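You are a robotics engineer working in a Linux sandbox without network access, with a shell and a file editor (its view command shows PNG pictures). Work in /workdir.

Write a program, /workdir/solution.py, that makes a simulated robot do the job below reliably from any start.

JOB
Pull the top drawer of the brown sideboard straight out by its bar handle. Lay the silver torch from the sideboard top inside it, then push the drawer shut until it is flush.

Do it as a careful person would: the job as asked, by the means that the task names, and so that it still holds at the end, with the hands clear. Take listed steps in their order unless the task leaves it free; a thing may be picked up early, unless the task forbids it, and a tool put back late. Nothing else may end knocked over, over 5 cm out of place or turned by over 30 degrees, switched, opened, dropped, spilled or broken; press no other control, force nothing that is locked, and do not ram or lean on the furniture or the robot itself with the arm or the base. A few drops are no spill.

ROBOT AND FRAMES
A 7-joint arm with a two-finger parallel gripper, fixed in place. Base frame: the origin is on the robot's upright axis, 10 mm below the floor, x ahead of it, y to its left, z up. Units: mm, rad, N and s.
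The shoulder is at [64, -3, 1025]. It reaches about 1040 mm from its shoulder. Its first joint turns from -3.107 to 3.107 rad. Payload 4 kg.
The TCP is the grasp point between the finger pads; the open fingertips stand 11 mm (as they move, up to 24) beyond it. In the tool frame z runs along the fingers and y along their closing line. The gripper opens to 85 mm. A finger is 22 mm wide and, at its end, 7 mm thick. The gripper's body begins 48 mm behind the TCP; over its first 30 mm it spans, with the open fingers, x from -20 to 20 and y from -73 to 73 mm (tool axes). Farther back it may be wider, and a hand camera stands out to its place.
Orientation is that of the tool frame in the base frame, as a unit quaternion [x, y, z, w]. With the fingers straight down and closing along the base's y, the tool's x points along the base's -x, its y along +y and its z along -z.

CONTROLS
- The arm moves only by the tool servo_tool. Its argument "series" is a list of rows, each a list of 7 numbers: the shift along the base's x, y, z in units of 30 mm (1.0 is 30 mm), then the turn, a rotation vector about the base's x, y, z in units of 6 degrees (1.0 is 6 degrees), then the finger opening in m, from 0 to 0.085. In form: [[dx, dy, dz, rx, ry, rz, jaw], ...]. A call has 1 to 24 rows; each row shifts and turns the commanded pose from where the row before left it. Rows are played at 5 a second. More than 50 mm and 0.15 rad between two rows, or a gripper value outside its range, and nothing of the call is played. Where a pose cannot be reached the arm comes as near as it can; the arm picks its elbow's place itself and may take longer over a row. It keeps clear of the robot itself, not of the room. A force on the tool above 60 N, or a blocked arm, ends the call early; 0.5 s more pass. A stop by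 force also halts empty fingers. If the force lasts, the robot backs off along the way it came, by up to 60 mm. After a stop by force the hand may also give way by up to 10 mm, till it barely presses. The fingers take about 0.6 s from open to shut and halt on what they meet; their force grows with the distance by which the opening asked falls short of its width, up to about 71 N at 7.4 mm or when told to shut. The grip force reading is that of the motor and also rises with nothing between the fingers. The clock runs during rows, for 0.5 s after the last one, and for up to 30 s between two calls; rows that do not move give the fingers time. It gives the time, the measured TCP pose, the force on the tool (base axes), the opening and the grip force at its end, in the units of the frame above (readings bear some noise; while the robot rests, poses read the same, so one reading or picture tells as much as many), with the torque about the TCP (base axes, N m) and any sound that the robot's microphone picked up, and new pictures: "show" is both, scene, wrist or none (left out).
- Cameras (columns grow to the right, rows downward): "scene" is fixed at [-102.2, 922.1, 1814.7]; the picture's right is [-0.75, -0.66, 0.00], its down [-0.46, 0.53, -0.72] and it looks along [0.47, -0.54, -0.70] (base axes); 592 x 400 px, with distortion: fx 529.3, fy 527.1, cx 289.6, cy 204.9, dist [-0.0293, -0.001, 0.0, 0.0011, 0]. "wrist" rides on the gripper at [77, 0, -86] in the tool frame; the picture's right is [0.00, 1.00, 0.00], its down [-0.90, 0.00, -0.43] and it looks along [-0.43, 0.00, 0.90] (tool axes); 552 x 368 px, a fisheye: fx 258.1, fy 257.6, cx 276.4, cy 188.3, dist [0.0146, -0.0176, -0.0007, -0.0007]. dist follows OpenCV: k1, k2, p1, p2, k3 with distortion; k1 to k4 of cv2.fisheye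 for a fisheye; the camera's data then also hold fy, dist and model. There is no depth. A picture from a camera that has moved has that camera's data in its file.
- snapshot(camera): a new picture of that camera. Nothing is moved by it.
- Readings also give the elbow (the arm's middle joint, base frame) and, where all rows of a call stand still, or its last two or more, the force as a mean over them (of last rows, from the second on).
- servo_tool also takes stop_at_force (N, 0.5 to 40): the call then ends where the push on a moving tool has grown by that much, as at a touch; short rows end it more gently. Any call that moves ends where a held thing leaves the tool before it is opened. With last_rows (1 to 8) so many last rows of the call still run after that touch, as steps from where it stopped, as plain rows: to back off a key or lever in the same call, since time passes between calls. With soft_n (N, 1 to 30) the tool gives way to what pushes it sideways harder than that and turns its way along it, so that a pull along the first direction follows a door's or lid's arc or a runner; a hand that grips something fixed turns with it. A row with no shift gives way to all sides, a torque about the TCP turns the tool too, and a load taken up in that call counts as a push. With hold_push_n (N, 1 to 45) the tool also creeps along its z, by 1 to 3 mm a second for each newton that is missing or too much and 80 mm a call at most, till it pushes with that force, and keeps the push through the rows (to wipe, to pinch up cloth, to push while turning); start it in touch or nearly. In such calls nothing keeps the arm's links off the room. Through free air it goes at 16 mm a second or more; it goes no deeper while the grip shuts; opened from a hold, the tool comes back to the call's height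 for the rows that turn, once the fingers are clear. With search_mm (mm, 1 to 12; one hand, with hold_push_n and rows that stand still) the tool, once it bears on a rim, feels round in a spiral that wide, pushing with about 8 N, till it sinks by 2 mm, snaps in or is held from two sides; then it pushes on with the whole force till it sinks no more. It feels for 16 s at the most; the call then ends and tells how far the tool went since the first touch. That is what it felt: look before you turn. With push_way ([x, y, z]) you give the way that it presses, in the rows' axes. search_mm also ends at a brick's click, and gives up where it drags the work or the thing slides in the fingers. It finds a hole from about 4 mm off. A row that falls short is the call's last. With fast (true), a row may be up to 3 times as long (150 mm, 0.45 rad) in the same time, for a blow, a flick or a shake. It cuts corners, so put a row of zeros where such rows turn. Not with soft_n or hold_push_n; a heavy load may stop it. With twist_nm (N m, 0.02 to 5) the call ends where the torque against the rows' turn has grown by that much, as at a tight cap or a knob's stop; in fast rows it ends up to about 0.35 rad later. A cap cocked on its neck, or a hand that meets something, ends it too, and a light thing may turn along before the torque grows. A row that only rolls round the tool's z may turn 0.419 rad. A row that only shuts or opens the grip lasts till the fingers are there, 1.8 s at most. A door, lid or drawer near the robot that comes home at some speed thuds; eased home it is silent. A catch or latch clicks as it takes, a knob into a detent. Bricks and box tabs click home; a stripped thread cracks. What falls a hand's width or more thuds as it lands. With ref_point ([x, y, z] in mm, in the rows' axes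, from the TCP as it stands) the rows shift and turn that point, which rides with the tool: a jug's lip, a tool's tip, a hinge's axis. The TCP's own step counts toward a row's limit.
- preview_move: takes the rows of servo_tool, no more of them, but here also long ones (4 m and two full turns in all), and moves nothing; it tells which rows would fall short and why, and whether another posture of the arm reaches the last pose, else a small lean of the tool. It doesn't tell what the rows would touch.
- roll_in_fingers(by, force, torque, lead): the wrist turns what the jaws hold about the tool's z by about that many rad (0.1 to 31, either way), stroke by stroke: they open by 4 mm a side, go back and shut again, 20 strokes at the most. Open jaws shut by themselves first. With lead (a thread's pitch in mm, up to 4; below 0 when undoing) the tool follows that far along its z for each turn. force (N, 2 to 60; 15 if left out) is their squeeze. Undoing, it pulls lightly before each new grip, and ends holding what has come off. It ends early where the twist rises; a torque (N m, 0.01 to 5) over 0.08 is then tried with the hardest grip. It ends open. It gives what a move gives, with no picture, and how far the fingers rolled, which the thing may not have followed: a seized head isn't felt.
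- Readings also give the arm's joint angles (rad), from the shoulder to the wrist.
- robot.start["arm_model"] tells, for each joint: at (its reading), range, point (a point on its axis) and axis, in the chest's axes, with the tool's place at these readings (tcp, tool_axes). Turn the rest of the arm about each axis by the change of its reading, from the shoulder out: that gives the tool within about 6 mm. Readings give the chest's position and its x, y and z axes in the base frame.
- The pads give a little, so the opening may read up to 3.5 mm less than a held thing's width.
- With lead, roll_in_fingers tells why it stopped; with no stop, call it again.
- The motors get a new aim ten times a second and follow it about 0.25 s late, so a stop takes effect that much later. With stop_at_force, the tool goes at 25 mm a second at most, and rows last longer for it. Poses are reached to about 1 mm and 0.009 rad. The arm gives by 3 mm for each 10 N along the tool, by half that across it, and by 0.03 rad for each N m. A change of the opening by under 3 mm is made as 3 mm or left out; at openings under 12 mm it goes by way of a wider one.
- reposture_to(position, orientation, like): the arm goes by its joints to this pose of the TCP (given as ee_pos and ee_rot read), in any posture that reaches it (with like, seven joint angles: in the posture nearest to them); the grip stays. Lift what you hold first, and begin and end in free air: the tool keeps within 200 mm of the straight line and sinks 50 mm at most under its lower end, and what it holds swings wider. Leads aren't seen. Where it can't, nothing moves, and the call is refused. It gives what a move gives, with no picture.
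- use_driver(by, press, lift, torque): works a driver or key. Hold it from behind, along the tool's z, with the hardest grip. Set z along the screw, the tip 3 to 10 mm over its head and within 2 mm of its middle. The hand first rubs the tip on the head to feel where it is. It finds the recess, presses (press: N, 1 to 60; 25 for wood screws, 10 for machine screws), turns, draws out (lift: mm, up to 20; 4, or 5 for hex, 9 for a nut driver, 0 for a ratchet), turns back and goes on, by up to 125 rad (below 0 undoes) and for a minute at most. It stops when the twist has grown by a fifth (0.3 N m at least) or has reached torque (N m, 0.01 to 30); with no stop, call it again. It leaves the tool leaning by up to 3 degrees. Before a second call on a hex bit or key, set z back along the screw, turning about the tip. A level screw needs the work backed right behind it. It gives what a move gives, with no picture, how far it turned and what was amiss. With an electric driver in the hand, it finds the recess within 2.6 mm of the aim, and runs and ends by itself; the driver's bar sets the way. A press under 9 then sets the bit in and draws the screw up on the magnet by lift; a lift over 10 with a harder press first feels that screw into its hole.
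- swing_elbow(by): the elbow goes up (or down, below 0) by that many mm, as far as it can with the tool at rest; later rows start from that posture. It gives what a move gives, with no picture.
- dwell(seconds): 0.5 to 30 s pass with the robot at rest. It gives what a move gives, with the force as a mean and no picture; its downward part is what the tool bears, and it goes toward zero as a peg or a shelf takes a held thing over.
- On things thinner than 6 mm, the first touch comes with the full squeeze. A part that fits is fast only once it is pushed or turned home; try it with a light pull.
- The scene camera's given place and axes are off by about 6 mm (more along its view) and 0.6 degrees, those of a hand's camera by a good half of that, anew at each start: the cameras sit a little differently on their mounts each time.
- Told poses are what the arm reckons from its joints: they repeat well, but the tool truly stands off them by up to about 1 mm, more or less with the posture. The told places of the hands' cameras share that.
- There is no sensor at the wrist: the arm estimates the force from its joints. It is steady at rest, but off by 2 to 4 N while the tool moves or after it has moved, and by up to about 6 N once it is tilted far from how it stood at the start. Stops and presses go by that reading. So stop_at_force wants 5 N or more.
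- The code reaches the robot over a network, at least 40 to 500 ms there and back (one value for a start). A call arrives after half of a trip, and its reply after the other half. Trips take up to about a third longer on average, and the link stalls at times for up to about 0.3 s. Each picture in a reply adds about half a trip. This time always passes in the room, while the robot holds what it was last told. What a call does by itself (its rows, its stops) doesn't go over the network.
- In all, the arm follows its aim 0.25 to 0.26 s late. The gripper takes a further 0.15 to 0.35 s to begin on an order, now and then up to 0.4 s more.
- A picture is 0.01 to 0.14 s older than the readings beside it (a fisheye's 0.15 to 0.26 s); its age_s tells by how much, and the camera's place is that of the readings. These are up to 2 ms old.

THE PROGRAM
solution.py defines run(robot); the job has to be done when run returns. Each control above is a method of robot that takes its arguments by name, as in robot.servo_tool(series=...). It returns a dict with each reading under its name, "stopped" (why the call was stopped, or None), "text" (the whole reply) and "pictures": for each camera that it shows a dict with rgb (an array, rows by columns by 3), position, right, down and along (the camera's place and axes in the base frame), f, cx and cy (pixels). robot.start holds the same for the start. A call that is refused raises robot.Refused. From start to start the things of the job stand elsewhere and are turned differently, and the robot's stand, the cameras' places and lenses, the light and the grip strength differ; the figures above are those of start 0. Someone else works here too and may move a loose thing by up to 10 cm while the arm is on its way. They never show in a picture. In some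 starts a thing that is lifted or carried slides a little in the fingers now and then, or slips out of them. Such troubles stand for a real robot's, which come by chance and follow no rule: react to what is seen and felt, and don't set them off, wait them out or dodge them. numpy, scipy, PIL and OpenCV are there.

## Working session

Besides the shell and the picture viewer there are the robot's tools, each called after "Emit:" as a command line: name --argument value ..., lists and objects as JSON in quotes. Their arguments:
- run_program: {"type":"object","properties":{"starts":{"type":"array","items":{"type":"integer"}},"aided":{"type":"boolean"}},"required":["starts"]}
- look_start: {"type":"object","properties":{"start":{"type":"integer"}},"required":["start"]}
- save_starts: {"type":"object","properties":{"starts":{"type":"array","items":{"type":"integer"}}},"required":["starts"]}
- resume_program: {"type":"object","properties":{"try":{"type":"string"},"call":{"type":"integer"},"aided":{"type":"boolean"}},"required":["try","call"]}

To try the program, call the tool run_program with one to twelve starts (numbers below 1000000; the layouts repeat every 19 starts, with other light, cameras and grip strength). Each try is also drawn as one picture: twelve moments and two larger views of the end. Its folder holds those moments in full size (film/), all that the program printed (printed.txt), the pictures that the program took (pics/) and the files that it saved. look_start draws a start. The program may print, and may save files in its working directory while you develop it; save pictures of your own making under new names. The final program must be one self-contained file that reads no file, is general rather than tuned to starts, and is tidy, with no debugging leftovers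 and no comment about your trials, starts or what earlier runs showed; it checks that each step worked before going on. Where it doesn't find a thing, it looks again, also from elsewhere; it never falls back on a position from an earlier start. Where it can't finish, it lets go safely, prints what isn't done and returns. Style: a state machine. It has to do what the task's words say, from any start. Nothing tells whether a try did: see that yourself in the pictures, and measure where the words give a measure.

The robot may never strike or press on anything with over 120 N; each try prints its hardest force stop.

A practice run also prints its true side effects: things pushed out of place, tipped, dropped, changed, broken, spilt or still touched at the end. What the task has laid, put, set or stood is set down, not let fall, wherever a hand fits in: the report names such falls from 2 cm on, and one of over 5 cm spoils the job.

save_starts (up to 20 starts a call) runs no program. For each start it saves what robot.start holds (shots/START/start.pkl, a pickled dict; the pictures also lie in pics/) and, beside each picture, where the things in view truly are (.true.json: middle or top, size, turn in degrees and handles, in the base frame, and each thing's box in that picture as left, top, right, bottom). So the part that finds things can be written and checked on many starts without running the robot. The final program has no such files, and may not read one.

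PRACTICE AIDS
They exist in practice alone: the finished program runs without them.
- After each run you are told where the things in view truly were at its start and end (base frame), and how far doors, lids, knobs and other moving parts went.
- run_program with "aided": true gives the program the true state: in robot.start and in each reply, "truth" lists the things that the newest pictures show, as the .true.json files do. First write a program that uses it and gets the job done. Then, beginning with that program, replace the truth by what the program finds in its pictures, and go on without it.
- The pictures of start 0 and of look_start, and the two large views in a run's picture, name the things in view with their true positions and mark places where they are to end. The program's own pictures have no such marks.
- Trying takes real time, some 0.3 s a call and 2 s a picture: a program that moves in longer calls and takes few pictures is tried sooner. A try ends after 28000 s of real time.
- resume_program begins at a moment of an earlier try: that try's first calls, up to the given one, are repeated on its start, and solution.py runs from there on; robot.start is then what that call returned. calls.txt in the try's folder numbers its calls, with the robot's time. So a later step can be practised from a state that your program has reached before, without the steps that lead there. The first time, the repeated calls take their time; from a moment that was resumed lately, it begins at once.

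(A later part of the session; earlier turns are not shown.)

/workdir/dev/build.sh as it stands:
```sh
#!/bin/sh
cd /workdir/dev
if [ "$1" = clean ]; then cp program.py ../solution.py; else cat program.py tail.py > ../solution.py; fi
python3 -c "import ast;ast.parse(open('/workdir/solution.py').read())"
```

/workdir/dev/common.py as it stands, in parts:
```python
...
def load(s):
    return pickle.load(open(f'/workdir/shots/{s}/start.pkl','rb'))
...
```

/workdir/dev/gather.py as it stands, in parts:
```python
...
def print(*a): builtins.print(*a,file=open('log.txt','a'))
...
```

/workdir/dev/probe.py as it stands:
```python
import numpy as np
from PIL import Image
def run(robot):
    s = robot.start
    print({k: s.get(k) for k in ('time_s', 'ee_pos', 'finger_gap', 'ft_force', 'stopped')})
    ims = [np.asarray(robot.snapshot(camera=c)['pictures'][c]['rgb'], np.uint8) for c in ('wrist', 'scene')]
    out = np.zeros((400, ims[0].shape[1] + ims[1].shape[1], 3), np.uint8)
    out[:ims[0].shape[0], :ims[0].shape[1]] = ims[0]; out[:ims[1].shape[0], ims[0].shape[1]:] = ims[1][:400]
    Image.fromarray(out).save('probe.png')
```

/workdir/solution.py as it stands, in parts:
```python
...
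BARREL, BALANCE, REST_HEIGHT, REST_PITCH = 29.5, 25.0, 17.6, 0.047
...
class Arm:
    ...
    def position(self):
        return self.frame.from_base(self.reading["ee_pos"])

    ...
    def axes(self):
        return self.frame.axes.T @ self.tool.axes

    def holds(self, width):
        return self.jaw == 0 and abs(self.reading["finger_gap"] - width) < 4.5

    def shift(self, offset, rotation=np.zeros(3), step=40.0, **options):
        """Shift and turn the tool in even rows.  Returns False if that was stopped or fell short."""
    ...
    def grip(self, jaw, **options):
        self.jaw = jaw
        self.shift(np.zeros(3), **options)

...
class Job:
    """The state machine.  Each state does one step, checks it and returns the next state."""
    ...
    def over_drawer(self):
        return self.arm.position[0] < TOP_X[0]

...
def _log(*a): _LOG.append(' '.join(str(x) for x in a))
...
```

```bash
cd /workdir/dev && python3 summ.py 027 | cut -c1-520; sed -n '/FORCED DROP drawer/,/STATE face_bar/p' ../runs/027_start3002/log.txt | sed 's/ j \[[^]]*\]//' | cut -c1-190; cp probe.py ../solution.py
```

```text
027_start3002 j1 1.5 j6 1.6 j2 0.3 j3 0.7 j7 2.4 o293.8 s0.94 s0.99 G1,8,12,0,0 L30,-10 carry_torchheard: thud'] s0.88 s0.98 G1,4,12,0,0 L30,10 P lay_torchheard: thud'] c0.94 G1,8,0,0,0 SLIP[retake_torch [-133.   42.   -5.] up -175] c0.97 G1,12,-6,0,0 P dz1/g28.8 c0.95 o293.3 o0.140
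027_start3003 j1 1.6 j6 1.8 j2 0.3 j3 0.8 j7 2.6 o292.6 s0.91 s0.94 G1,20,-6,0,0 s0.86 s0.98 G1,16,6,-12,0 L20,-30 SLIP[grasp_torch [ 234. -468.  233.] up 59] s0.83 s0.97 G1,16,0,-12,0 L20,-10 s0.79 s0.92 G1,28,-6,0,0 L-60,0 P lay_torchheard: thud'] c0.99 G-1,-16,18,0,0 P dz-0/g28.4 c0.97 o292.4 o0.287
027_start3004 j1 1.5 j6 1.5 j2 0.3 j3 0.6 j7 2.5 o294.0 s0.91 s0.99 G1,8,6,0,0 L30,-10 carry_torchheard: thud'] s0.9 s0.97 G1,0,12,0,0 L20,20 SLIP[grasp_torch [ 229. -359.  238.] up 69] s0.87 s0.99 G1,20,12,0,0 L10,-20 P lay_torchheard: thud'] c0.9 G1,20,-6,0,0 P dz3/g28.5 c0.93 o293.3 o-0.15
027_start3005 j1 1.6 j6 1.7 j2 0.4 j3 0.8 j7 2.4 o293.6 s0.87 s0.95 G1,-12,0,0,0 L10,20 s0.94 s0.98 G1,-12,0,0,0 L10,10 P lay_torchheard: thud'] c0.98 G1,0,-6,0,0 P dz0/g29.6 c0.98 o293.1 o-0.10
027_start3006 j1 1.5 j6 1.6 j2 0.4 j3 0.7 j7 2.4 o294.2 s0.91 s0.99 G1,8,0,0,0 L-20,-30 s0.94 s1.0 G1,4,0,0,0 L10,-10 P lay_torchheard: thud'] c0.98 G1,4,-12,0,0 P dz1/g29.7 c0.98 o292.8 o0.582
027_start3009 j1 1.7 j6 1.7 j2 0.3 j3 0.9 j7 2.3 o294.7 s0.95 s0.98 G1,0,0,0,0 L30,-40 s0.92 s0.91 G1,0,0,0,0 L10,20 P lay_torchheard: thud'] c0.91 G1,8,-12,0,0 P dz-0/g29.2 c0.92 o294.7 o0.912
FORCED DROP drawer
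  69 120.2s servo 1 {} [-118.9   55.5  216. ] F [ 0. -1. -1.] gap 45.6 0.1  ['heard: thud']
  70 121.5s servo 1 {} [-119.    55.3  215.7] F [ 0. -1. -1.] gap 0.0 50.2  
  71 122.3s servo 1 {'show': 'wrist'} [-119.    55.4  215.8] F [ 0. -1. -1.] gap 0.0 50.8  
STATE recover
STATE back_off
  72 123.8s servo 1 {} [-119.    55.3  215.8] F [ 0. -1. -1.] gap 50.4 0.0  
  73 125.0s servo 3 {} [-119.6   54.9  289.9] F [-0. -0. -0.] gap 50.4 0.1  
  74 126.2s servo 3 {} [-118.9   55.5  370.3] F [-0. -2.  1.] gap 50.4 0.1  
STATE check_drawer
  75 127.7s servo 5 {} [-162.7   79.   289. ] F [ 0. -2.  0.] gap 85.2 0.1  
  76 128.5s servo 1 {'show': 'wrist'} [-162.8   79.8  289.2] F [ 1. -2. -1.] gap 85.2 0.0  
  77 130.7s servo 4 {} [-164.   -79.9  289.2] F [-1. -0.  0.] gap 85.2 0.1  
  78 132.3s servo 1 {'show': 'wrist'} [-164.   -80.   289.1] F [-1. -0. -0.] gap 85.2 0.0  
    > fit_torch (array([-135.85,   49.06,  -67.4 ,    0.28,    0.05]), 0.94) 0.1s
    > fit_torch (array([-89.6 ,  61.15, -67.4 ,   3.34,   0.05]), 0.65) 0.1s
    > fit_torch (array([-170.65,   41.05,  -67.4 ,    0.33,    0.05]), 0.47) 0.1s
    > locate_torch 0.94 0.3s
STATE retake_torch
    > plan_grasp (1, array([8., 0.]), 0) 0.5s
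  79 134.7s servo 5 {} [-133.8   42.6  234.6] F [-1. -2.  1.] gap 50.4 0.1  
  80 137.9s servo 13 {} [-133.4   42.   -14.2] F [-0. -2.  1.] gap 50.4 0.0  
  81 140.3s servo 9 {'stop_at_force': 10} [-136.2   47.2  -54.9] F [ 0. -1.  0.] gap 50.4 0.0  
  82 142.0s servo 1 {} [-136.    47.4  -55. ] F [-2. -2.  1.] gap 29.6 67.3  
  83 143.7s servo 5 {} [-133.1   42.1   -4.9] F [-0. -2.  0.] gap 0.0 53.1 stopped in row 5: the held thing left the tool; the commanded pose is now the measured one 
STATE recover
STATE back_off
  84 145.0s servo 1 {} [-133.1   42.1   -4.9] F [-0. -2.  0.] gap 50.4 0.0  
  85 148.0s servo 12 {} [-134.3   41.7  290.1] F [-1. -0. -1.] gap 50.4 0.1  
  86 149.2s servo 2 {} [-133.9   41.8  370.6] F [-1. -2.  1.] gap 50.4 0.1  
STATE check_drawer
  87 151.2s servo 5 {} [-162.5   79.6  289.3] F [-1.  0. -1.] gap 85.2 0.0  
  88 152.0s servo 1 {'show': 'wrist'} [-162.6   79.7  289.4] F [-1.  0. -1.] gap 85.2 0.0  
  89 154.2s servo 4 {} [-163.4  -79.6  289.1] F [ 0. -0.  1.] gap 85.2 0.0  
  90 155.8s servo 1 {'show': 'wrist'} [-163.4  -79.6  289.1] F [ 0. -0.  1.] gap 85.2 0.1  
    > fit_torch (array([-152.16,   57.7 ,  -67.4 ,    0.3 ,    0.05]), 0.97) 0.1s
    > fit_torch (array([-104.77,   70.43,  -67.4 ,    3.37,    0.05]), 0.7) 0.1s
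    > fit_torch (array([-172.49,   51.64,  -67.4 ,    0.29,    0.05]), 0.61) 0.1s
    > locate_torch 0.97 0.3s
STATE retake_torch
    > plan_grasp (1, array([12., -6.]), 0) 0.5s
  91 158.5s servo 6 {} [-143.1   48.   236.5] F [-1. -2.  0.] gap 50.4 0.0  
  92 161.9s servo 13 {} [-142.7   47.9  -14.9] F [-2. -1.  0.] gap 50.4 0.1  
  93 164.1s servo 8 {'stop_at_force': 10} [-150.8   54.9  -52.7] F [-2. -2.  1.] gap 50.4 0.1  
  94 165.5s servo 1 {} [-150.6   54.9  -51.9] F [-2. -2.  1.] gap 29.2 67.9  
  95 167.0s servo 5 {} [-143.4   48.5   -4. ] F [-1. -2. -4.] gap 29.2 67.3  
STATE lay_torch
  96 167.8s servo 1 {'show': 'wrist'} [-143.2   48.7   -4. ] F [-1. -2. -4.] gap 29.2 67.7  
    > fit_torch (array([-0.95, -0.17, 16.95,  0.  , -0.14]), 0.88) 0.0s
    > fit_torch (array([-0.74, -0.14, 18.23,  0.01, -0.15]), 0.88) 0.0s
    > plan_laying (array([-131.22,   48.18,  -51.58]), array([ 0.95,  0.28, -0.1 ]), array([-0.1 , -0.03, -0.99])) 0.0s
  97 169.0s servo 2 {} [-131.2   48.1   -4.8] F [-2. -2. -3.] gap 29.2 67.9  
  98 169.9s servo 1 {} [-132.1   48.3  -16.1] F [-1. -3. -4.] gap 29.2 67.5  
  99 173.7s servo 21 {'stop_at_force': 12} [-131.7   48.6  -50.6] F [-2. -1. -3.] gap 28.8 67.7 stopped in row 16: the force on the tool changed by as much as was asked; the commanded pose n
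  100 174.8s servo 1 {} [-131.5   48.8  -50.3] F [-1. -1. -1.] gap 42.0 0.0  
  101 176.0s servo 3 {} [-131.8   48.3  -20.5] F [-0. -1. -1.] gap 42.0 0.0  
  102 178.2s servo 8 {} [-131.8   48.4  218.2] F [-0. -1. -2.] gap 42.0 0.1  
STATE check_drawer
  103 180.9s servo 6 {} [-162.3   78.9  288.7] F [-0. -0.  0.] gap 85.2 0.1  
  104 182.4s servo 1 {'show': 'wrist'} [-163.2   79.5  289.2] F [-0. -0.  0.] gap 85.2 0.2  
  105 184.6s servo 4 {} [-163.9  -79.6  289.8] F [-0. -0. -1.] gap 85.2 0.2  
  106 186.2s servo 1 {'show': 'wrist'} [-163.8  -79.7  289.8] F [-1. -0. -1.] gap 85.2 0.2  
    > fit_torch (array([-131.32,   46.59,  -67.4 ,    0.27,    0.05]), 0.95) 0.1s
    > fit_torch (array([-84.45,  58.31, -67.4 ,   3.34,   0.05]), 0.69) 0.1s
    > fit_torch (array([-167.04,   36.39,  -67.4 ,    0.21,    0.05]), 0.45) 0.1s
    > locate_torch 0.95 0.3s
STATE face_bar
```

Emit:
resume_program --try "022_start3004" --call 41

```text
start 3004: the program ran to its end; ended at 76 s after 2 calls; force stops 0; side effects: torch is still touched; picture: runs/028_start3004/film.png
truly, at the start (base frame, mm): top sideboard drawer middle [784.0, 393.0, 623.0], slid to 0.0 (shut 0.0, open 308.0); torch middle [803.0, 35.0, 815.0], turned -12.0 degrees; pen middle [673.0, -40.0, 797.0], turned -67.0 degrees; usb stick middle [678.0, 81.0, 797.0], turned -27.0 degrees
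truly, at the end (base frame, mm): top sideboard drawer middle [491.0, 428.0, 623.0], slid to 295.6 (shut 0.0, open 308.0); torch middle [783.0, 38.0, 963.0], turned -13.0 degrees; paper cup middle [777.0, 149.0, 849.0], turned -97.0 degrees; usb stick middle [678.0, 81.0, 797.0], turned -27.0 degrees; pen middle [673.0, -40.0, 797.0], turned -67.0 degrees; pen pot middle [878.0, -95.0, 841.0], turned -97.0 degrees; tumbler middle [742.0, 277.0, 838.0], turned -97.0 degrees; lid middle [808.0, 410.0, 1002.0], turned -97.0 degrees; duster middle [960.0, 248.0, 838.0], turned -95.0 degrees; water bottle middle [808.0, 410.0, 899.0], turned -97.0 degrees; computer mains plug middle [938.0, -331.0, 852.0], turned -97.0 degrees
truly, parts that move: top sideboard drawer slides from 0 (shut) to 308 (open) mm: 0 at the start, 0 to 295.6 on the way, 295.6 at the end; right sideboard door turns from 0 (shut) to 108 (open) degrees: 0 at the start, 0 to 0 on the way, 0 at the end
{'time_s': 76.0, 'ee_pos': [758.3, 40.1, 974.1], 'finger_gap': 29.1, 'ft_force': [-0.4, -0.5, -3.4], 'stopped': None}
```

```bash
cd /workdir && dev/build.sh clean
```

```text
(no output)
```

```bash
cd /workdir/dev && cat > hook_wall.py <<'EOF'
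_held = Job.still_held; _dropped = set()
def _drop_once(self):
    arm = self.arm
    if not _dropped and self.over_drawer() and arm.position[2] < 100 and arm.holds(BARREL):
        side = arm.axes[:, 1] * (1, 1, 0); side *= np.sign(side @ (arm.position - (-105, 0, 0)))
        arm.shift(170 * Z); arm.shift(50 * side)
        _dropped.add(1); _log('FORCED DROP drawer'); arm.grip(45); arm.grip(0)
    return _held(self)
Job.still_held = _drop_once
EOF
./build.sh && cat hook_wall.py >> ../solution.py
```

```text
(no output)
```

Emit:
run_program --starts '[2000,2001,2003,2005,2009,2011]'

```text
start 2000: the program ran to its end; ended at 137 s after 77 calls; force stops 0; side effects: torch was dropped, not set down; torch was let fall 28 cm into its place; picture: runs/029_start2000/film.png
truly, at the start (base frame, mm): top sideboard drawer middle [771.0, 472.0, 621.0], slid to 0.0 (shut 0.0, open 308.0); torch middle [848.0, 1.0, 813.0], turned 83.0 degrees
truly, at the end (base frame, mm): top sideboard drawer middle [771.0, 472.0, 621.0], slid to 0.0 (shut 0.0, open 308.0); tumbler middle [748.0, 351.0, 836.0], turned -88.0 degrees; water bottle middle [792.0, 493.0, 897.0], turned -88.0 degrees; usb stick middle [717.0, 143.0, 795.0], turned -18.0 degrees; lid middle [792.0, 493.0, 1000.0], turned -88.0 degrees
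truly, parts that move: top sideboard drawer slides from 0 (shut) to 308 (open) mm: 0 at the start, 0 to 294.2 on the way, 0 at the end; middle sideboard drawer slides from 0 (shut) to 308 (open) mm: 0 at the start, 0 to 0 on the way, 0 at the end
The torch slipped out of the fingers over the drawer.
The torch lies in the drawer where it fell: the fingers can't get round it.
Not done: lay the torch in it.
fi_d me_b pu_d lo_i fi_t gr_t ca_t la_t rer ba_o ch_d re_t fa_b pu_d

start 2001: the program ran to its end; ended at 168 s after 91 calls; force stops 0; side effects: none; picture: runs/029_start2001/film.png
truly, at the start (base frame, mm): top sideboard drawer middle [716.0, 492.0, 622.0], slid to 0.0 (shut 0.0, open 308.0); torch middle [797.0, 62.0, 814.0], turned -2.0 degrees; pen middle [681.0, -33.0, 797.0], turned -57.0 degrees; usb stick middle [666.0, 86.0, 796.0], turned -17.0 degrees
truly, at the end (base frame, mm): top sideboard drawer middle [716.0, 492.0, 622.0], slid to -0.0 (shut 0.0, open 308.0); tumbler middle [693.0, 371.0, 838.0], turned -87.0 degrees; water bottle middle [737.0, 513.0, 898.0], turned -87.0 degrees; lid middle [737.0, 513.0, 1002.0], turned -87.0 degrees
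truly, parts that move: top sideboard drawer slides from 0 (shut) to 308 (open) mm: 0 at the start, 0 to 298 on the way, -0 at the end; middle sideboard drawer slides from 0 (shut) to 308 (open) mm: 0 at the start, 0 to 0 on the way, 0 at the end; right sideboard door turns from 0 (shut) to 108 (open) degrees: 0 at the start, 0 to 0 on the way, 0 at the end; left sideboard door turns from 0 (shut) to 108 (open) degrees: 0 at the start, 0 to 0 on the way, 0 at the end
The torch slipped out of the fingers over the drawer.
Done: the torch is laid in the top drawer, which is shut.
fi_d me_b pu_d lo_i fi_t gr_t ca_t la_t rer ba_o ch_d re_t la_t ch_d fa_b pu_d

start 2003: the program ran to its end; ended at 208 s after 106 calls; force stops 0; side effects: torch was dropped, not set down; torch was let fall 26 cm into its place; picture: runs/029_start2003/film.png
truly, at the start (base frame, mm): top sideboard drawer middle [772.0, 404.0, 623.0], slid to 0.0 (shut 0.0, open 308.0); torch middle [805.0, -43.0, 815.0], turned -9.0 degrees; usb stick middle [677.0, -5.0, 797.0], turned -24.0 degrees; paper cup middle [772.0, 69.0, 849.0], turned -94.0 degrees; tumbler middle [736.0, 286.0, 838.0], turned -94.0 degrees; pen middle [679.0, -125.0, 797.0], turned -64.0 degrees
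truly, at the end (base frame, mm): top sideboard drawer middle [772.0, 404.0, 623.0], slid to 0.0 (shut 0.0, open 308.0); tumbler middle [736.0, 286.0, 838.0], turned -94.0 degrees; water bottle middle [795.0, 422.0, 899.0], turned -94.0 degrees; lid middle [795.0, 422.0, 1002.0], turned -94.0 degrees
truly, parts that move: top sideboard drawer slides from 0 (shut) to 308 (open) mm: 0 at the start, 0 to 294.6 on the way, 0 at the end; middle sideboard drawer slides from 0 (shut) to 308 (open) mm: 0 at the start, 0 to 0 on the way, 0 at the end; right sideboard door turns from 0 (shut) to 108 (open) degrees: 0 at the start, 0 to 0 on the way, 0 at the end
The torch slipped out of the fingers over the top.
The torch slipped out of the fingers over the drawer.
The torch lies in the drawer where it fell: the fingers can't get round it.
Not done: lay the torch in it.
fi_d me_b pu_d lo_i fi_t gr_t ba_o fi_t gr_t ca_t rer ba_o fi_t gr_t ca_t la_t rer ba_o ch_d re_t fa_b pu_d

start 2005: the program ran to its end; ended at 195 s after 96 calls; force stops 0; side effects: torch was dropped, not set down; torch was let fall 28 cm into its place; picture: runs/029_start2005/film.png
truly, at the start (base frame, mm): top sideboard drawer middle [817.0, 360.0, 639.0], slid to 0.0 (shut 0.0, open 308.0); torch middle [803.0, -177.0, 830.0], turned 85.0 degrees
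truly, at the end (base frame, mm): top sideboard drawer middle [817.0, 360.0, 639.0], slid to 0.0 (shut 0.0, open 308.0); tumbler middle [775.0, 245.0, 854.0], turned -97.0 degrees; water bottle middle [841.0, 378.0, 914.0], turned -97.0 degrees; lid middle [841.0, 378.0, 1018.0], turned -97.0 degrees
truly, parts that move: top sideboard drawer slides from 0 (shut) to 308 (open) mm: 0 at the start, 0 to 291.6 on the way, 0 at the end; middle sideboard drawer slides from 0 (shut) to 308 (open) mm: 0 at the start, 0 to 0 on the way, 0 at the end
The torch slipped out of the fingers over the top.
The torch slipped out of the fingers over the drawer.
The torch lies in the drawer where it fell: the fingers can't get round it.
Not done: lay the torch in it.
fi_d me_b pu_d lo_i fi_t gr_t ca_t rer ba_o fi_t gr_t ca_t la_t rer ba_o ch_d re_t fa_b pu_d

start 2009: the program ran to its end; ended at 147 s after 75 calls; force stops 0; side effects: torch was dropped, not set down; torch was let fall 28 cm into its place; picture: runs/029_start2009/film.png
truly, at the start (base frame, mm): top sideboard drawer middle [689.0, 567.0, 626.0], slid to 0.0 (shut 0.0, open 308.0); torch middle [805.0, 50.0, 817.0], turned -80.0 degrees
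truly, at the end (base frame, mm): top sideboard drawer middle [689.0, 567.0, 626.0], slid to 0.0 (shut 0.0, open 308.0); tumbler middle [675.0, 444.0, 841.0], turned -84.0 degrees; water bottle middle [709.0, 589.0, 902.0], turned -84.0 degrees; lid middle [709.0, 589.0, 1005.0], turned -84.0 degrees
truly, parts that move: top sideboard drawer slides from 0 (shut) to 308 (open) mm: 0 at the start, 0 to 296 on the way, 0 at the end; middle sideboard drawer slides from 0 (shut) to 308 (open) mm: 0 at the start, 0 to 0 on the way, 0 at the end
The torch slipped out of the fingers over the drawer.
The torch lies in the drawer where it fell: the fingers can't get round it.
Not done: lay the torch in it.
fi_d me_b pu_d lo_i fi_t gr_t ca_t la_t rer ba_o ch_d re_t fa_b pu_d

start 2011: the program ran to its end; ended at 175 s after 93 calls; force stops 0; side effects: none; picture: runs/029_start2011/film.png
truly, at the start (base frame, mm): top sideboard drawer middle [684.0, 557.0, 623.0], slid to 0.0 (shut 0.0, open 308.0); torch middle [824.0, 178.0, 814.0], turned 0.0 degrees
truly, at the end (base frame, mm): top sideboard drawer middle [684.0, 557.0, 623.0], slid to 0.0 (shut 0.0, open 308.0); tumbler middle [667.0, 435.0, 838.0], turned -85.0 degrees; water bottle middle [704.0, 579.0, 898.0], turned -85.0 degrees; lid middle [704.0, 579.0, 1002.0], turned -85.0 degrees
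truly, parts that move: top sideboard drawer slides from 0 (shut) to 308 (open) mm: 0 at the start, 0 to 297.3 on the way, 0 at the end; middle sideboard drawer slides from 0 (shut) to 308 (open) mm: 0 at the start, 0 to 0 on the way, 0 at the end; left sideboard door turns from 0 (shut) to 108 (open) degrees: 0 at the start, 0 to 0 on the way, 0 at the end
The torch slipped out of the fingers over the drawer.
Done: the torch is laid in the top drawer, which is shut.
fi_d me_b pu_d lo_i fi_t gr_t ca_t la_t rer ba_o ch_d re_t la_t ch_d fa_b pu_d
```

```bash
cd /workdir/dev && ./build.sh clean; python3 summ.py 029 | cut -c1-420; for d in ../runs/029*; do echo $d; awk '/STATE check_drawer/{f=1} f&&/fit_torch/{print; f=0}' $d/log.txt; done
```

```text
029_start2000 j1 1.6 j6 1.5 j2 0.5 j3 0.7 j7 2.5 o293.3 s0.98 s0.99 G1,-16,6,0,0 L-20,-10 P c0.97 G-1,12,0,0,0 o293.8 o-0.20
029_start2001 j1 1.7 j6 1.6 j2 0.4 j3 0.7 j7 2.5 o295.9 s0.76 s0.98 G1,8,6,0,0 L30,0 P c0.98 G1,-12,-6,-12,0 P dz0/g29.1 c0.95 o296.0 o-1.01
029_start2003 j1 1.6 j6 1.6 j2 0.3 j3 1.0 j7 2.5 o293.3 s0.82 s0.99 G1,8,6,0,0 s0.93 s0.98 G1,-12,18,0,0 L-50,40 SLIP[grasp_torch [ 236. -456.  285.] up 111] s0.89 s0.99 G1,0,6,0,0 L20,30 P P lay_torchheard: thud'] c0.99 G1,0,18,0,0 o293.6 o0.369
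029_start2005 j1 1.5 j6 1.5 j2 0.4 j3 0.6 j7 2.4 o289.7 s0.87 s0.9 G-1,-12,24,0,0 L-10,30 SLIP[grasp_torch [ 211. -534.  242.] up 68] s0.87 s0.89 G1,-16,12,0,0 L-20,40 P lay_torchheard: thud'] c0.96 G1,-12,24,-12,0 o289.3 o-0.23
029_start2009 j1 1.7 j6 1.6 j2 0.5 j3 0.7 j7 2.4 o295.2 s0.72 s0.96 G1,12,0,0,0 L-20,0 P lay_torchheard: thud'] c0.96 G1,28,-6,0,0 o294.9 o-0.16
029_start2011 j1 1.7 j6 1.6 j2 0.4 j3 0.8 j7 2.4 o296.2 s0.92 s0.99 G1,8,12,0,0 L20,0 P lay_torchheard: thud'] c0.98 G1,0,0,-36,0 P dz11/g29.6 dz11/g29.6 dz11/g29.6 c0.98 o295.8 o-0.16
../runs/029_start2000
    > fit_torch (array([-129.87,   -5.99,  -67.4 ,    4.14,    0.05]), 0.97) 0.1s
../runs/029_start2001
    > fit_torch (array([-149.96,  -65.01,  -67.4 ,    5.73,    0.05]), 0.98) 0.1s
    > fit_torch (array([-104.02,   87.43,  -67.4 ,    5.72,    0.05]), 0.95) 0.1s
../runs/029_start2003
    > fit_torch (array([-52.29, -60.64, -67.4 ,   5.52,   0.05]), 0.99) 0.1s
../runs/029_start2005
    > fit_torch (array([ -18.12, -132.59,  -67.4 ,    0.07,    0.05]), 0.96) 0.1s
../runs/029_start2009
    > fit_torch (array([-159.78,  131.79,  -67.4 ,   -0.05,    0.05]), 0.96) 0.1s
../runs/029_start2011
    > fit_torch (array([-84.02,  -9.36, -67.4 ,   5.15,   0.05]), 0.98) 0.1s
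    > fit_torch (array([-157.13,  -31.64,  -67.4 ,    5.16,    0.05]), 0.98) 0.1s
```

```bash
cd /workdir/dev && cat > t16.py <<'EOF'
import glob,pickle,numpy as np,cv2
import program as P
tiles=[]
for d in sorted(glob.glob('/workdir/runs/029*')):
    R=pickle.load(open(d+'/rec.pkl','rb'))
    C=[r for r in R if r['state']=='check_drawer']
    for r in C[::2]:
        im=np.ascontiguousarray(r['pictures']['wrist']['rgb'][60:300,130:450,::-1]);cv2.putText(im,d[-4:]+' #'+r['tag'],(3,16),0,0.55,(0,255,255),2);tiles.append(im)
cv2.imwrite('/workdir/pics/fallen.png',np.vstack([np.hstack(tiles[k:k+4]) for k in (0,4)]))
EOF
python3 t16.py; sed -n '/STATE retake/,/STATE face_bar/p' ../runs/029_start2011/log.txt | sed 's/ j \[[^]]*\]//' | cut -c1-170 | head -24
```

```text
STATE retake_torch
    > plan_grasp (1, array([0., 0.]), -36) 0.6s
  63 117.3s servo 11 {} [-99.   23.4 231.9] F [-1.  1.  0.] gap 50.5 0.0  
  64 120.6s servo 13 {} [-98.8  23.5 -17.4] F [0. 1. 0.] gap 50.5 0.1  
  65 123.1s servo 9 {'stop_at_force': 10} [-99.1  22.9 -58.6] F [0. 0. 0.] gap 50.5 0.0  
  66 125.1s servo 1 {} [-98.9  23.5 -58. ] F [-0. -1.  1.] gap 29.9 52.1  
  67 127.0s servo 6 {} [-98.8  23.   -7.1] F [-1.  1. -1.] gap 29.9 52.3  
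STATE lay_torch
  68 127.9s servo 1 {'show': 'wrist'} [-99.2  23.1  -7.6] F [-1.  1. -2.] gap 29.9 52.9  
    > fit_torch (array([38.56,  0.01, 16.04,  0.01, -0.01]), 0.95) 0.0s
    > fit_torch (array([34.19,  0.17, 15.52,  0.  ,  0.26]), 0.99) 0.0s
    > plan_laying (array([-170.84,    1.98,  -58.4 ]), array([ 0.41, -0.91,  0.01]), array([-0.25, -0.12, -0.96])) 0.0s
  69 129.9s servo 5 {} [-170.6    1.8   -7.5] F [-0. -0. -1.] gap 29.9 52.5  
  70 130.8s servo 1 {} [-171.5    2.3  -22.9] F [-1.  0.  2.] gap 29.9 53.0  
  71 134.0s servo 21 {'stop_at_force': 12} [-171.     2.6  -47.5] F [-0.  0.  1.] gap 29.6 53.2 stopped in row 12: the force on the tool changed by as much as was asked; 
  72 135.9s servo 12 {'stop_at_force': 22} [-170.9    2.5  -47.5] F [ 0. -1.  1.] gap 29.6 52.8 stopped in row 6: the force on the tool changed by as much as was asked; t
  73 137.8s servo 12 {'stop_at_force': 22} [-170.     2.8  -47.6] F [ 0. -1.  0.] gap 29.6 52.5 stopped in row 6: the force on the tool changed by as much as was asked; t
  74 139.1s servo 1 {} [-171.2    1.7  -47.8] F [ 0. -1.  0.] gap 42.3 0.0  
  75 140.4s servo 3 {} [-171.     2.3  -17.6] F [-1. -0.  2.] gap 42.3 0.1  
  76 142.7s servo 8 {} [-171.     1.6  210.9] F [ 0.  1. -1.] gap 42.3 0.0  
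STATE check_drawer
  77 145.6s servo 11 {} [-163.7   80.5  289.1] F [ 0.  1. -0.] gap 85.3 0.0  
  78 146.4s servo 1 {'show': 'wrist'} [-163.6   80.3  289.4] F [-0.  1. -0.] gap 85.3 0.0  
  79 148.4s servo 5 {} [-163.2  -80.   288.9] F [ 0. -0.  2.] gap 85.3 0.0  
```

View /workdir/pics/fallen.png

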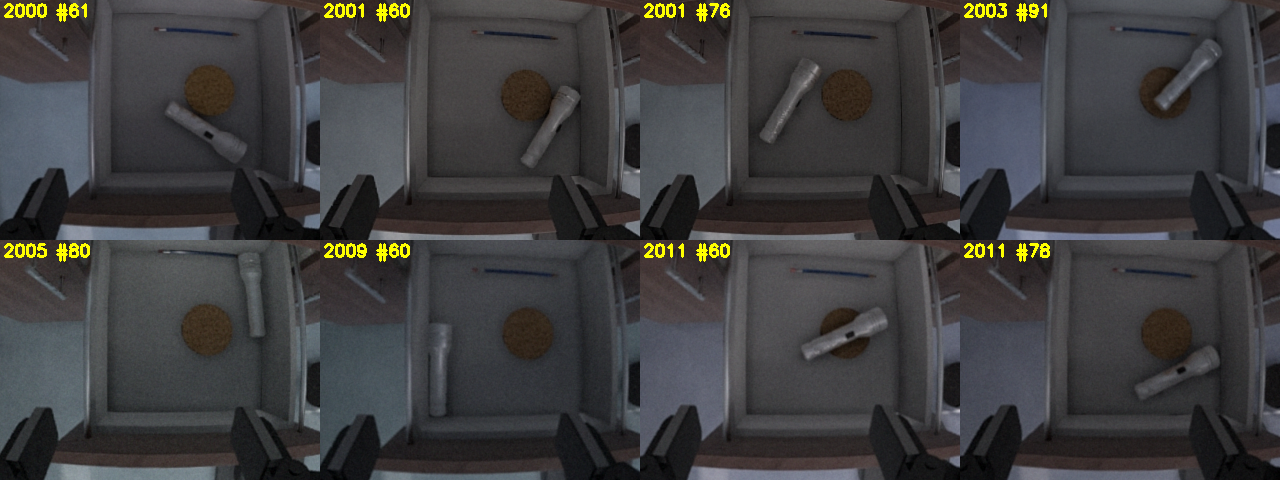

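```bash
cd /workdir/dev && ./build.sh clean && cmp program.py ../solution.py && echo "clean build" && grep -nE "_drop_once|_fail_once|_Spy|pickle|open\(|truth|debug|TODO|steps_done" ../solution.py; awk 'length>120' ../solution.py | wc -l; python3 - <<'EOF'
import ast,re,collections
src=open('/workdir/solution.py').read();t=ast.parse(src)
names=collections.Counter(re.findall(r'[A-Za-z_][A-Za-z_0-9]*',src));defs=set()
for n in ast.walk(t):
    if isinstance(n,(ast.FunctionDef,ast.ClassDef)): defs.add(n.name)
    if isinstance(n,ast.Name) and isinstance(n.ctx,ast.Store): defs.add(n.id)
    if isinstance(n,ast.Attribute) and isinstance(n.ctx,ast.Store): defs.add(n.attr)
print('unused:',[d for d in defs if names[d]<2])
EOF
sed -n '/^class Job/,/# ---- opening the drawer/p;/def check_drawer/,$p' ../solution.py
```

```text
clean build
0
unused: []
class Job:
    """The state machine.  Each state does one step, checks it and returns the next state."""

    STEPS = OPEN, LAY, SHUT = "open the top drawer", "lay the torch in it", "push it shut"
    MOST_VISITS = 7

    def __init__(self, robot):
        self.arm, self.visits = Arm(robot), Counter()
        self.done, self.set_by_hand = set(), False
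        self.pictures = [robot.start["pictures"]["wrist"]]
        self.opening = 0.0
        self.empty_drawer, self.drawer_obstacles = [], None
        self.torch, self.top_obstacles = None, None
        self.pick, self.held, self.place = None, None, None

    def run(self):
        state = self.find_drawer
        try:
            while state:
                self.visits[state] += 1
                if self.visits[state] > self.MOST_VISITS:
                    raise Trouble(f"too many tries to {state.__name__.replace('_', ' ')}")
                state = state()
        except (Trouble, self.arm.robot.Refused) as trouble:
            print(f"Stopped: {trouble}.")
            self.let_go()
        left = [step for step in self.STEPS if step not in self.done]
        print(f"Not done: {', '.join(left)}." if left else "Done: the torch is laid in the top drawer, which is shut.")

    def let_go(self):
        """Take the hand off whatever it grips; a held torch is first put back where it lay."""
        arm = self.arm
        if arm.holds(BARREL):
            self.put_back()
            self.back_off()
        elif arm.jaw == 0:
            arm.grip(BAR_JAW)
            arm.shift(-90 * arm.axes[:, 2], step=15)

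    # ---- opening the drawer
    def check_drawer(self):
        """See that the torch lies on the drawer's floor: it is what has appeared since the drawer was empty."""
        views = self.drawer_views()
        for view, empty in zip(views, self.empty_drawer):
            view.light = view.light - empty.light
        self.torch, score = locate_torch(views, np.subtract(FLOOR_X, self.opening), FLOOR_Y, FLOOR_Z, 0.15)
        if score < 0.5:
            return self.find_torch
        if not self.set_by_hand:
            return self.retake_torch
        self.done.add(self.LAY)
        return self.face_bar

    def retake_torch(self):
        """Take up a torch that has fallen into the drawer, to lay it by hand on a free part of the floor."""
        arm = self.arm
        position, axes, _ = grasp_pose(self.torch, plan_grasp(arm.frame, self.torch, self.drawer_obstacles))
        above = position - 40 * axes[:, 2]
        room = clearance(self.drawer_obstacles, hand_balls(TORCH_JAW), [position, above], axes).min()
        if room < 1 or self.visits[self.retake_torch] > 3:
            print("The torch lies in the drawer where it fell: the fingers can't get round it.")
            return self.face_bar
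        arm.jaw = TORCH_JAW
        if arm.travel(above + (ENTRY_HEIGHT - 20) * Z, axes) and arm.move(above, axes, step=20):
            arm.move(position, axes, step=5, stop_at_force=10)
        if not self.close_on_torch(position):
            return self.back_off
        return self.lay_torch if arm.move(above + 10 * Z, axes, step=10) else self.recover

    def face_bar(self):
        """Come round to the drawer's front and see where its bar stands."""
        self.arm.reposture(self.above_bar(), hand_axes(45, Y), PUSH_POSTURE)
        self.arm.jaw = BAR_JAW
        self.measure_opening()
        return self.push_drawer

    def push_drawer(self):
        """Push the drawer in by its bar, ease it home against its stop and see that it is flush."""
        arm = self.arm
        shut_x = self.take_bar(60 if self.visits[self.push_drawer] == 1 else 46)
        if shut_x is not None:
            if self.opening > 35:
                self.slide_drawer(shut_x - 25, 12)
            for force in (18, 28, 40):
                free = arm.shift((shut_x - arm.position[0] + 40) * X, step=3, stop_at_force=force)
                if not arm.holds(BAR_WIDTH) or not free and arm.position[0] > shut_x - 1.5:
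                    break
        self.leave_bar(shut_x)
        if self.opening > FLUSH:
            return self.push_drawer
        self.done.add(self.SHUT)
        arm.move(np.array([-200.0, 0, 150]), hand_axes(60, Y))
        return None


def run(robot):
    Job(robot).run()
```

Emit:
run_program --starts '[3011,3012,3013,3014,3015,3016,3017,3018,3019,3020]'

```text
start 3011: the program ran to its end; ended at 181 s after 77 calls; force stops 0; side effects: none; picture: runs/030_start3011/film.png
truly, at the start (base frame, mm): top sideboard drawer middle [818.0, 396.0, 632.0], slid to 0.0 (shut 0.0, open 308.0); torch middle [880.0, -4.0, 823.0], turned -11.0 degrees; usb stick middle [754.0, 40.0, 805.0], turned -26.0 degrees; pen middle [751.0, -80.0, 806.0], turned -66.0 degrees
truly, at the end (base frame, mm): top sideboard drawer middle [818.0, 396.0, 632.0], slid to 0.0 (shut 0.0, open 308.0); tumbler middle [777.0, 279.0, 847.0], turned -96.0 degrees; water bottle middle [842.0, 413.0, 907.0], turned -96.0 degrees; lid middle [842.0, 413.0, 1011.0], turned -96.0 degrees
truly, parts that move: top sideboard drawer slides from 0 (shut) to 308 (open) mm: 0 at the start, 0 to 293.2 on the way, 0 at the end; middle sideboard drawer slides from 0 (shut) to 308 (open) mm: 0 at the start, 0 to 0 on the way, 0 at the end; light switch rocker turns from -7 (shut) to 7 (open) degrees: 7 at the start, 7 to 7 on the way, 7 at the end; left sideboard door turns from 0 (shut) to 108 (open) degrees: 0 at the start, 0 to 0 on the way, 0 at the end
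Done: the torch is laid in the top drawer, which is shut.

start 3012: the program ran to its end; ended at 153 s after 73 calls; force stops 0; side effects: none; picture: runs/030_start3012/film.png
truly, at the start (base frame, mm): top sideboard drawer middle [817.0, 361.0, 639.0], slid to 0.0 (shut 0.0, open 308.0); torch middle [803.0, -177.0, 830.0], turned 85.0 degrees
truly, at the end (base frame, mm): top sideboard drawer middle [817.0, 361.0, 639.0], slid to 0.0 (shut 0.0, open 308.0); tumbler middle [774.0, 245.0, 854.0], turned -97.0 degrees; water bottle middle [841.0, 378.0, 914.0], turned -97.0 degrees; lid middle [841.0, 378.0, 1018.0], turned -97.0 degrees
truly, parts that move: top sideboard drawer slides from 0 (shut) to 308 (open) mm: 0 at the start, 0 to 295.2 on the way, 0 at the end; middle sideboard drawer slides from 0 (shut) to 308 (open) mm: 0 at the start, 0 to 0 on the way, 0 at the end; left sideboard door turns from 0 (shut) to 108 (open) degrees: 0 at the start, 0 to 0 on the way, 0 at the end
Done: the torch is laid in the top drawer, which is shut.

start 3013: the program ran to its end; ended at 167 s after 77 calls; force stops 0; side effects: none; picture: runs/030_start3013/film.png
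truly, at the start (base frame, mm): top sideboard drawer middle [707.0, 539.0, 631.0], slid to 0.0 (shut 0.0, open 308.0); torch middle [751.0, 100.0, 823.0], turned -78.0 degrees; usb stick middle [638.0, 171.0, 805.0], turned -15.0 degrees; paper cup middle [721.0, 259.0, 857.0], turned -85.0 degrees; tumbler middle [689.0, 417.0, 847.0], turned -85.0 degrees; lid middle [727.0, 560.0, 1011.0], turned -85.0 degrees; pen middle [659.0, 52.0, 806.0], turned -55.0 degrees; water bottle middle [727.0, 560.0, 907.0], turned -85.0 degrees
truly, at the end (base frame, mm): top sideboard drawer middle [707.0, 539.0, 631.0], slid to 0.0 (shut 0.0, open 308.0); tumbler middle [689.0, 417.0, 847.0], turned -85.0 degrees; water bottle middle [727.0, 560.0, 907.0], turned -85.0 degrees; lid middle [727.0, 560.0, 1011.0], turned -85.0 degrees; usb stick middle [638.0, 171.0, 805.0], turned -15.0 degrees
truly, parts that move: top sideboard drawer slides from 0 (shut) to 308 (open) mm: 0 at the start, 0 to 292.5 on the way, 0 at the end; middle sideboard drawer slides from 0 (shut) to 308 (open) mm: 0 at the start, 0 to 0 on the way, 0 at the end; right sideboard door turns from 0 (shut) to 108 (open) degrees: 0 at the start, 0 to 0 on the way, 0 at the end; left sideboard door turns from 0 (shut) to 108 (open) degrees: 0 at the start, 0 to 0 on the way, 0 at the end
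Done: the torch is laid in the top drawer, which is shut.

start 3014: the program ran to its end; ended at 180 s after 86 calls; force stops 0; side effects: none; picture: runs/030_start3014/film.png
truly, at the start (base frame, mm): top sideboard drawer middle [795.0, 457.0, 622.0], slid to 0.0 (shut 0.0, open 308.0); torch middle [667.0, 128.0, 813.0], turned -82.0 degrees
truly, at the end (base frame, mm): top sideboard drawer middle [795.0, 457.0, 622.0], slid to 0.0 (shut 0.0, open 308.0); tumbler middle [763.0, 338.0, 837.0], turned -92.0 degrees; water bottle middle [817.0, 477.0, 897.0], turned -92.0 degrees; lid middle [817.0, 477.0, 1001.0], turned -92.0 degrees
truly, parts that move: top sideboard drawer slides from 0 (shut) to 308 (open) mm: 0 at the start, 0 to 293.7 on the way, 0 at the end; middle sideboard drawer slides from 0 (shut) to 308 (open) mm: 0 at the start, 0 to 0 on the way, 0 at the end; right sideboard door turns from 0 (shut) to 108 (open) degrees: 0 at the start, 0 to 0 on the way, 0 at the end; left sideboard door turns from 0 (shut) to 108 (open) degrees: 0 at the start, 0 to 0 on the way, 0 at the end
Done: the torch is laid in the top drawer, which is shut.

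start 3015: the program ran to its end; ended at 133 s after 73 calls; force stops 0; side effects: none; picture: runs/030_start3015/film.png
truly, at the start (base frame, mm): top sideboard drawer middle [740.0, 495.0, 640.0], slid to 0.0 (shut 0.0, open 308.0); torch middle [817.0, 2.0, 832.0], turned -105.0 degrees; usb stick middle [691.0, 170.0, 814.0], turned -17.0 degrees; tumbler middle [719.0, 374.0, 855.0], turned -87.0 degrees; paper cup middle [776.0, 255.0, 866.0], turned -87.0 degrees; lid middle [760.0, 517.0, 1019.0], turned -87.0 degrees; pen middle [708.0, 51.0, 814.0], turned -57.0 degrees; water bottle middle [760.0, 517.0, 916.0], turned -87.0 degrees
truly, at the end (base frame, mm): top sideboard drawer middle [740.0, 495.0, 640.0], slid to 0.0 (shut 0.0, open 308.0); tumbler middle [719.0, 374.0, 855.0], turned -87.0 degrees; water bottle middle [760.0, 517.0, 916.0], turned -87.0 degrees; usb stick middle [691.0, 170.0, 814.0], turned -17.0 degrees; lid middle [760.0, 517.0, 1019.0], turned -87.0 degrees
truly, parts that move: top sideboard drawer slides from 0 (shut) to 308 (open) mm: 0 at the start, 0 to 294.5 on the way, 0 at the end; middle sideboard drawer slides from 0 (shut) to 308 (open) mm: 0 at the start, 0 to 0 on the way, 0 at the end; left sideboard door turns from 0 (shut) to 108 (open) degrees: 0 at the start, 0 to 0 on the way, 0 at the end
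Done: the torch is laid in the top drawer, which is shut.

start 3016: the program ran to its end; ended at 155 s after 85 calls; force stops 0; side effects: none; picture: runs/030_start3016/film.png
truly, at the start (base frame, mm): top sideboard drawer middle [689.0, 567.0, 626.0], slid to 0.0 (shut 0.0, open 308.0); torch middle [805.0, 50.0, 817.0], turned -80.0 degrees; pen middle [692.0, 23.0, 800.0], turned -54.0 degrees; usb stick middle [668.0, 141.0, 800.0], turned -14.0 degrees; paper cup middle [749.0, 230.0, 851.0], turned -84.0 degrees
truly, at the end (base frame, mm): top sideboard drawer middle [689.0, 567.0, 626.0], slid to 0.0 (shut 0.0, open 308.0); tumbler middle [675.0, 444.0, 841.0], turned -84.0 degrees; water bottle middle [709.0, 589.0, 902.0], turned -84.0 degrees; lid middle [709.0, 589.0, 1005.0], turned -84.0 degrees
truly, parts that move: top sideboard drawer slides from 0 (shut) to 308 (open) mm: 0 at the start, 0 to 294.3 on the way, 0 at the end; middle sideboard drawer slides from 0 (shut) to 308 (open) mm: 0 at the start, 0 to 0 on the way, 0 at the end; right sideboard door turns from 0 (shut) to 108 (open) degrees: 0 at the start, 0 to 0 on the way, 0 at the end; left sideboard door turns from 0 (shut) to 108 (open) degrees: 0 at the start, 0 to 0 on the way, 0 at the end
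Done: the torch is laid in the top drawer, which is shut.

start 3017: the program ran to its end; ended at 145 s after 73 calls; force stops 0; side effects: none; picture: runs/030_start3017/film.png
truly, at the start (base frame, mm): top sideboard drawer middle [798.0, 430.0, 631.0], slid to 0.0 (shut 0.0, open 308.0); torch middle [783.0, 39.0, 823.0], turned -12.0 degrees
truly, at the end (base frame, mm): top sideboard drawer middle [798.0, 430.0, 631.0], slid to 0.0 (shut 0.0, open 308.0); tumbler middle [756.0, 314.0, 846.0], turned -97.0 degrees; water bottle middle [823.0, 448.0, 907.0], turned -97.0 degrees; lid middle [823.0, 448.0, 1010.0], turned -97.0 degrees; usb stick middle [657.0, 84.0, 805.0], turned -27.0 degrees
truly, parts that move: top sideboard drawer slides from 0 (shut) to 308 (open) mm: 0 at the start, 0 to 297 on the way, 0 at the end; middle sideboard drawer slides from 0 (shut) to 308 (open) mm: 0 at the start, 0 to 0 on the way, 0 at the end; right sideboard door turns from 0 (shut) to 108 (open) degrees: 0 at the start, 0 to 0 on the way, 0 at the end; left sideboard door turns from 0 (shut) to 108 (open) degrees: 0 at the start, 0 to 0 on the way, 0 at the end
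Done: the torch is laid in the top drawer, which is shut.

start 3018: the program ran to its end; ended at 161 s after 86 calls; force stops 0; side effects: none; picture: runs/030_start3018/film.png
truly, at the start (base frame, mm): top sideboard drawer middle [684.0, 557.0, 623.0], slid to 0.0 (shut 0.0, open 308.0); torch middle [824.0, 178.0, 814.0], turned 0.0 degrees; usb stick middle [692.0, 196.0, 801.0], turned -15.0 degrees; pen middle [712.0, 78.0, 797.0], turned -55.0 degrees; tumbler middle [667.0, 435.0, 838.0], turned -85.0 degrees; paper cup middle [774.0, 284.0, 848.0], turned -85.0 degrees
truly, at the end (base frame, mm): top sideboard drawer middle [684.0, 557.0, 623.0], slid to 0.0 (shut 0.0, open 308.0); tumbler middle [667.0, 435.0, 838.0], turned -85.0 degrees; water bottle middle [704.0, 579.0, 898.0], turned -85.0 degrees; lid middle [704.0, 579.0, 1002.0], turned -85.0 degrees
truly, parts that move: top sideboard drawer slides from 0 (shut) to 308 (open) mm: 0 at the start, 0 to 295 on the way, 0 at the end; middle sideboard drawer slides from 0 (shut) to 308 (open) mm: 0 at the start, 0 to 0 on the way, 0 at the end; left sideboard door turns from 0 (shut) to 108 (open) degrees: 0 at the start, 0 to 0 on the way, 0 at the end
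Done: the torch is laid in the top drawer, which is shut.

start 3019: the program ran to its end; ended at 142 s after 73 calls; force stops 0; side effects: none; picture: runs/030_start3019/film.png
truly, at the start (base frame, mm): top sideboard drawer middle [821.0, 428.0, 637.0], slid to 0.0 (shut 0.0, open 308.0); torch middle [799.0, 38.0, 828.0], turned -11.0 degrees
truly, at the end (base frame, mm): top sideboard drawer middle [821.0, 428.0, 637.0], slid to 0.0 (shut 0.0, open 308.0); tumbler middle [781.0, 312.0, 852.0], turned -96.0 degrees; water bottle middle [845.0, 446.0, 912.0], turned -96.0 degrees; usb stick middle [673.0, 81.0, 810.0], turned -26.0 degrees; lid middle [845.0, 446.0, 1016.0], turned -96.0 degrees; paper cup middle [770.0, 152.0, 862.0], turned -96.0 degrees
truly, parts that move: top sideboard drawer slides from 0 (shut) to 308 (open) mm: 0 at the start, 0 to 295 on the way, 0 at the end; middle sideboard drawer slides from 0 (shut) to 308 (open) mm: 0 at the start, 0 to 0 on the way, 0 at the end; right sideboard door turns from 0 (shut) to 108 (open) degrees: 0 at the start, 0 to 0 on the way, 0 at the end; left sideboard door turns from 0 (shut) to 108 (open) degrees: 0 at the start, 0 to 0 on the way, 0 at the end
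Done: the torch is laid in the top drawer, which is shut.

start 3020: the program ran to its end; ended at 147 s after 75 calls; force stops 0; side effects: none; picture: runs/030_start3020/film.png
truly, at the start (base frame, mm): top sideboard drawer middle [708.0, 469.0, 632.0], slid to 0.0 (shut 0.0, open 308.0); torch middle [721.0, 79.0, 823.0], turned -5.0 degrees; pen middle [601.0, -11.0, 806.0], turned -60.0 degrees; usb stick middle [591.0, 109.0, 805.0], turned -20.0 degrees; paper cup middle [682.0, 189.0, 857.0], turned -90.0 degrees; pen pot middle [811.0, -41.0, 850.0], turned -90.0 degrees
truly, at the end (base frame, mm): top sideboard drawer middle [708.0, 469.0, 632.0], slid to 0.0 (shut 0.0, open 308.0); tumbler middle [679.0, 349.0, 847.0], turned -90.0 degrees; water bottle middle [730.0, 489.0, 907.0], turned -90.0 degrees; usb stick middle [591.0, 109.0, 805.0], turned -20.0 degrees; lid middle [730.0, 489.0, 1011.0], turned -90.0 degrees; paper cup middle [682.0, 189.0, 857.0], turned -90.0 degrees
truly, parts that move: top sideboard drawer slides from 0 (shut) to 308 (open) mm: 0 at the start, 0 to 292.7 on the way, 0 at the end; middle sideboard drawer slides from 0 (shut) to 308 (open) mm: 0 at the start, 0 to 0 on the way, 0 at the end; right sideboard door turns from 0 (shut) to 108 (open) degrees: 0 at the start, 0 to 0 on the way, 0 at the end; left sideboard door turns from 0 (shut) to 108 (open) degrees: 0 at the start, 0 to 0 on the way, 0 at the end
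Done: the torch is laid in the top drawer, which is shut.
```

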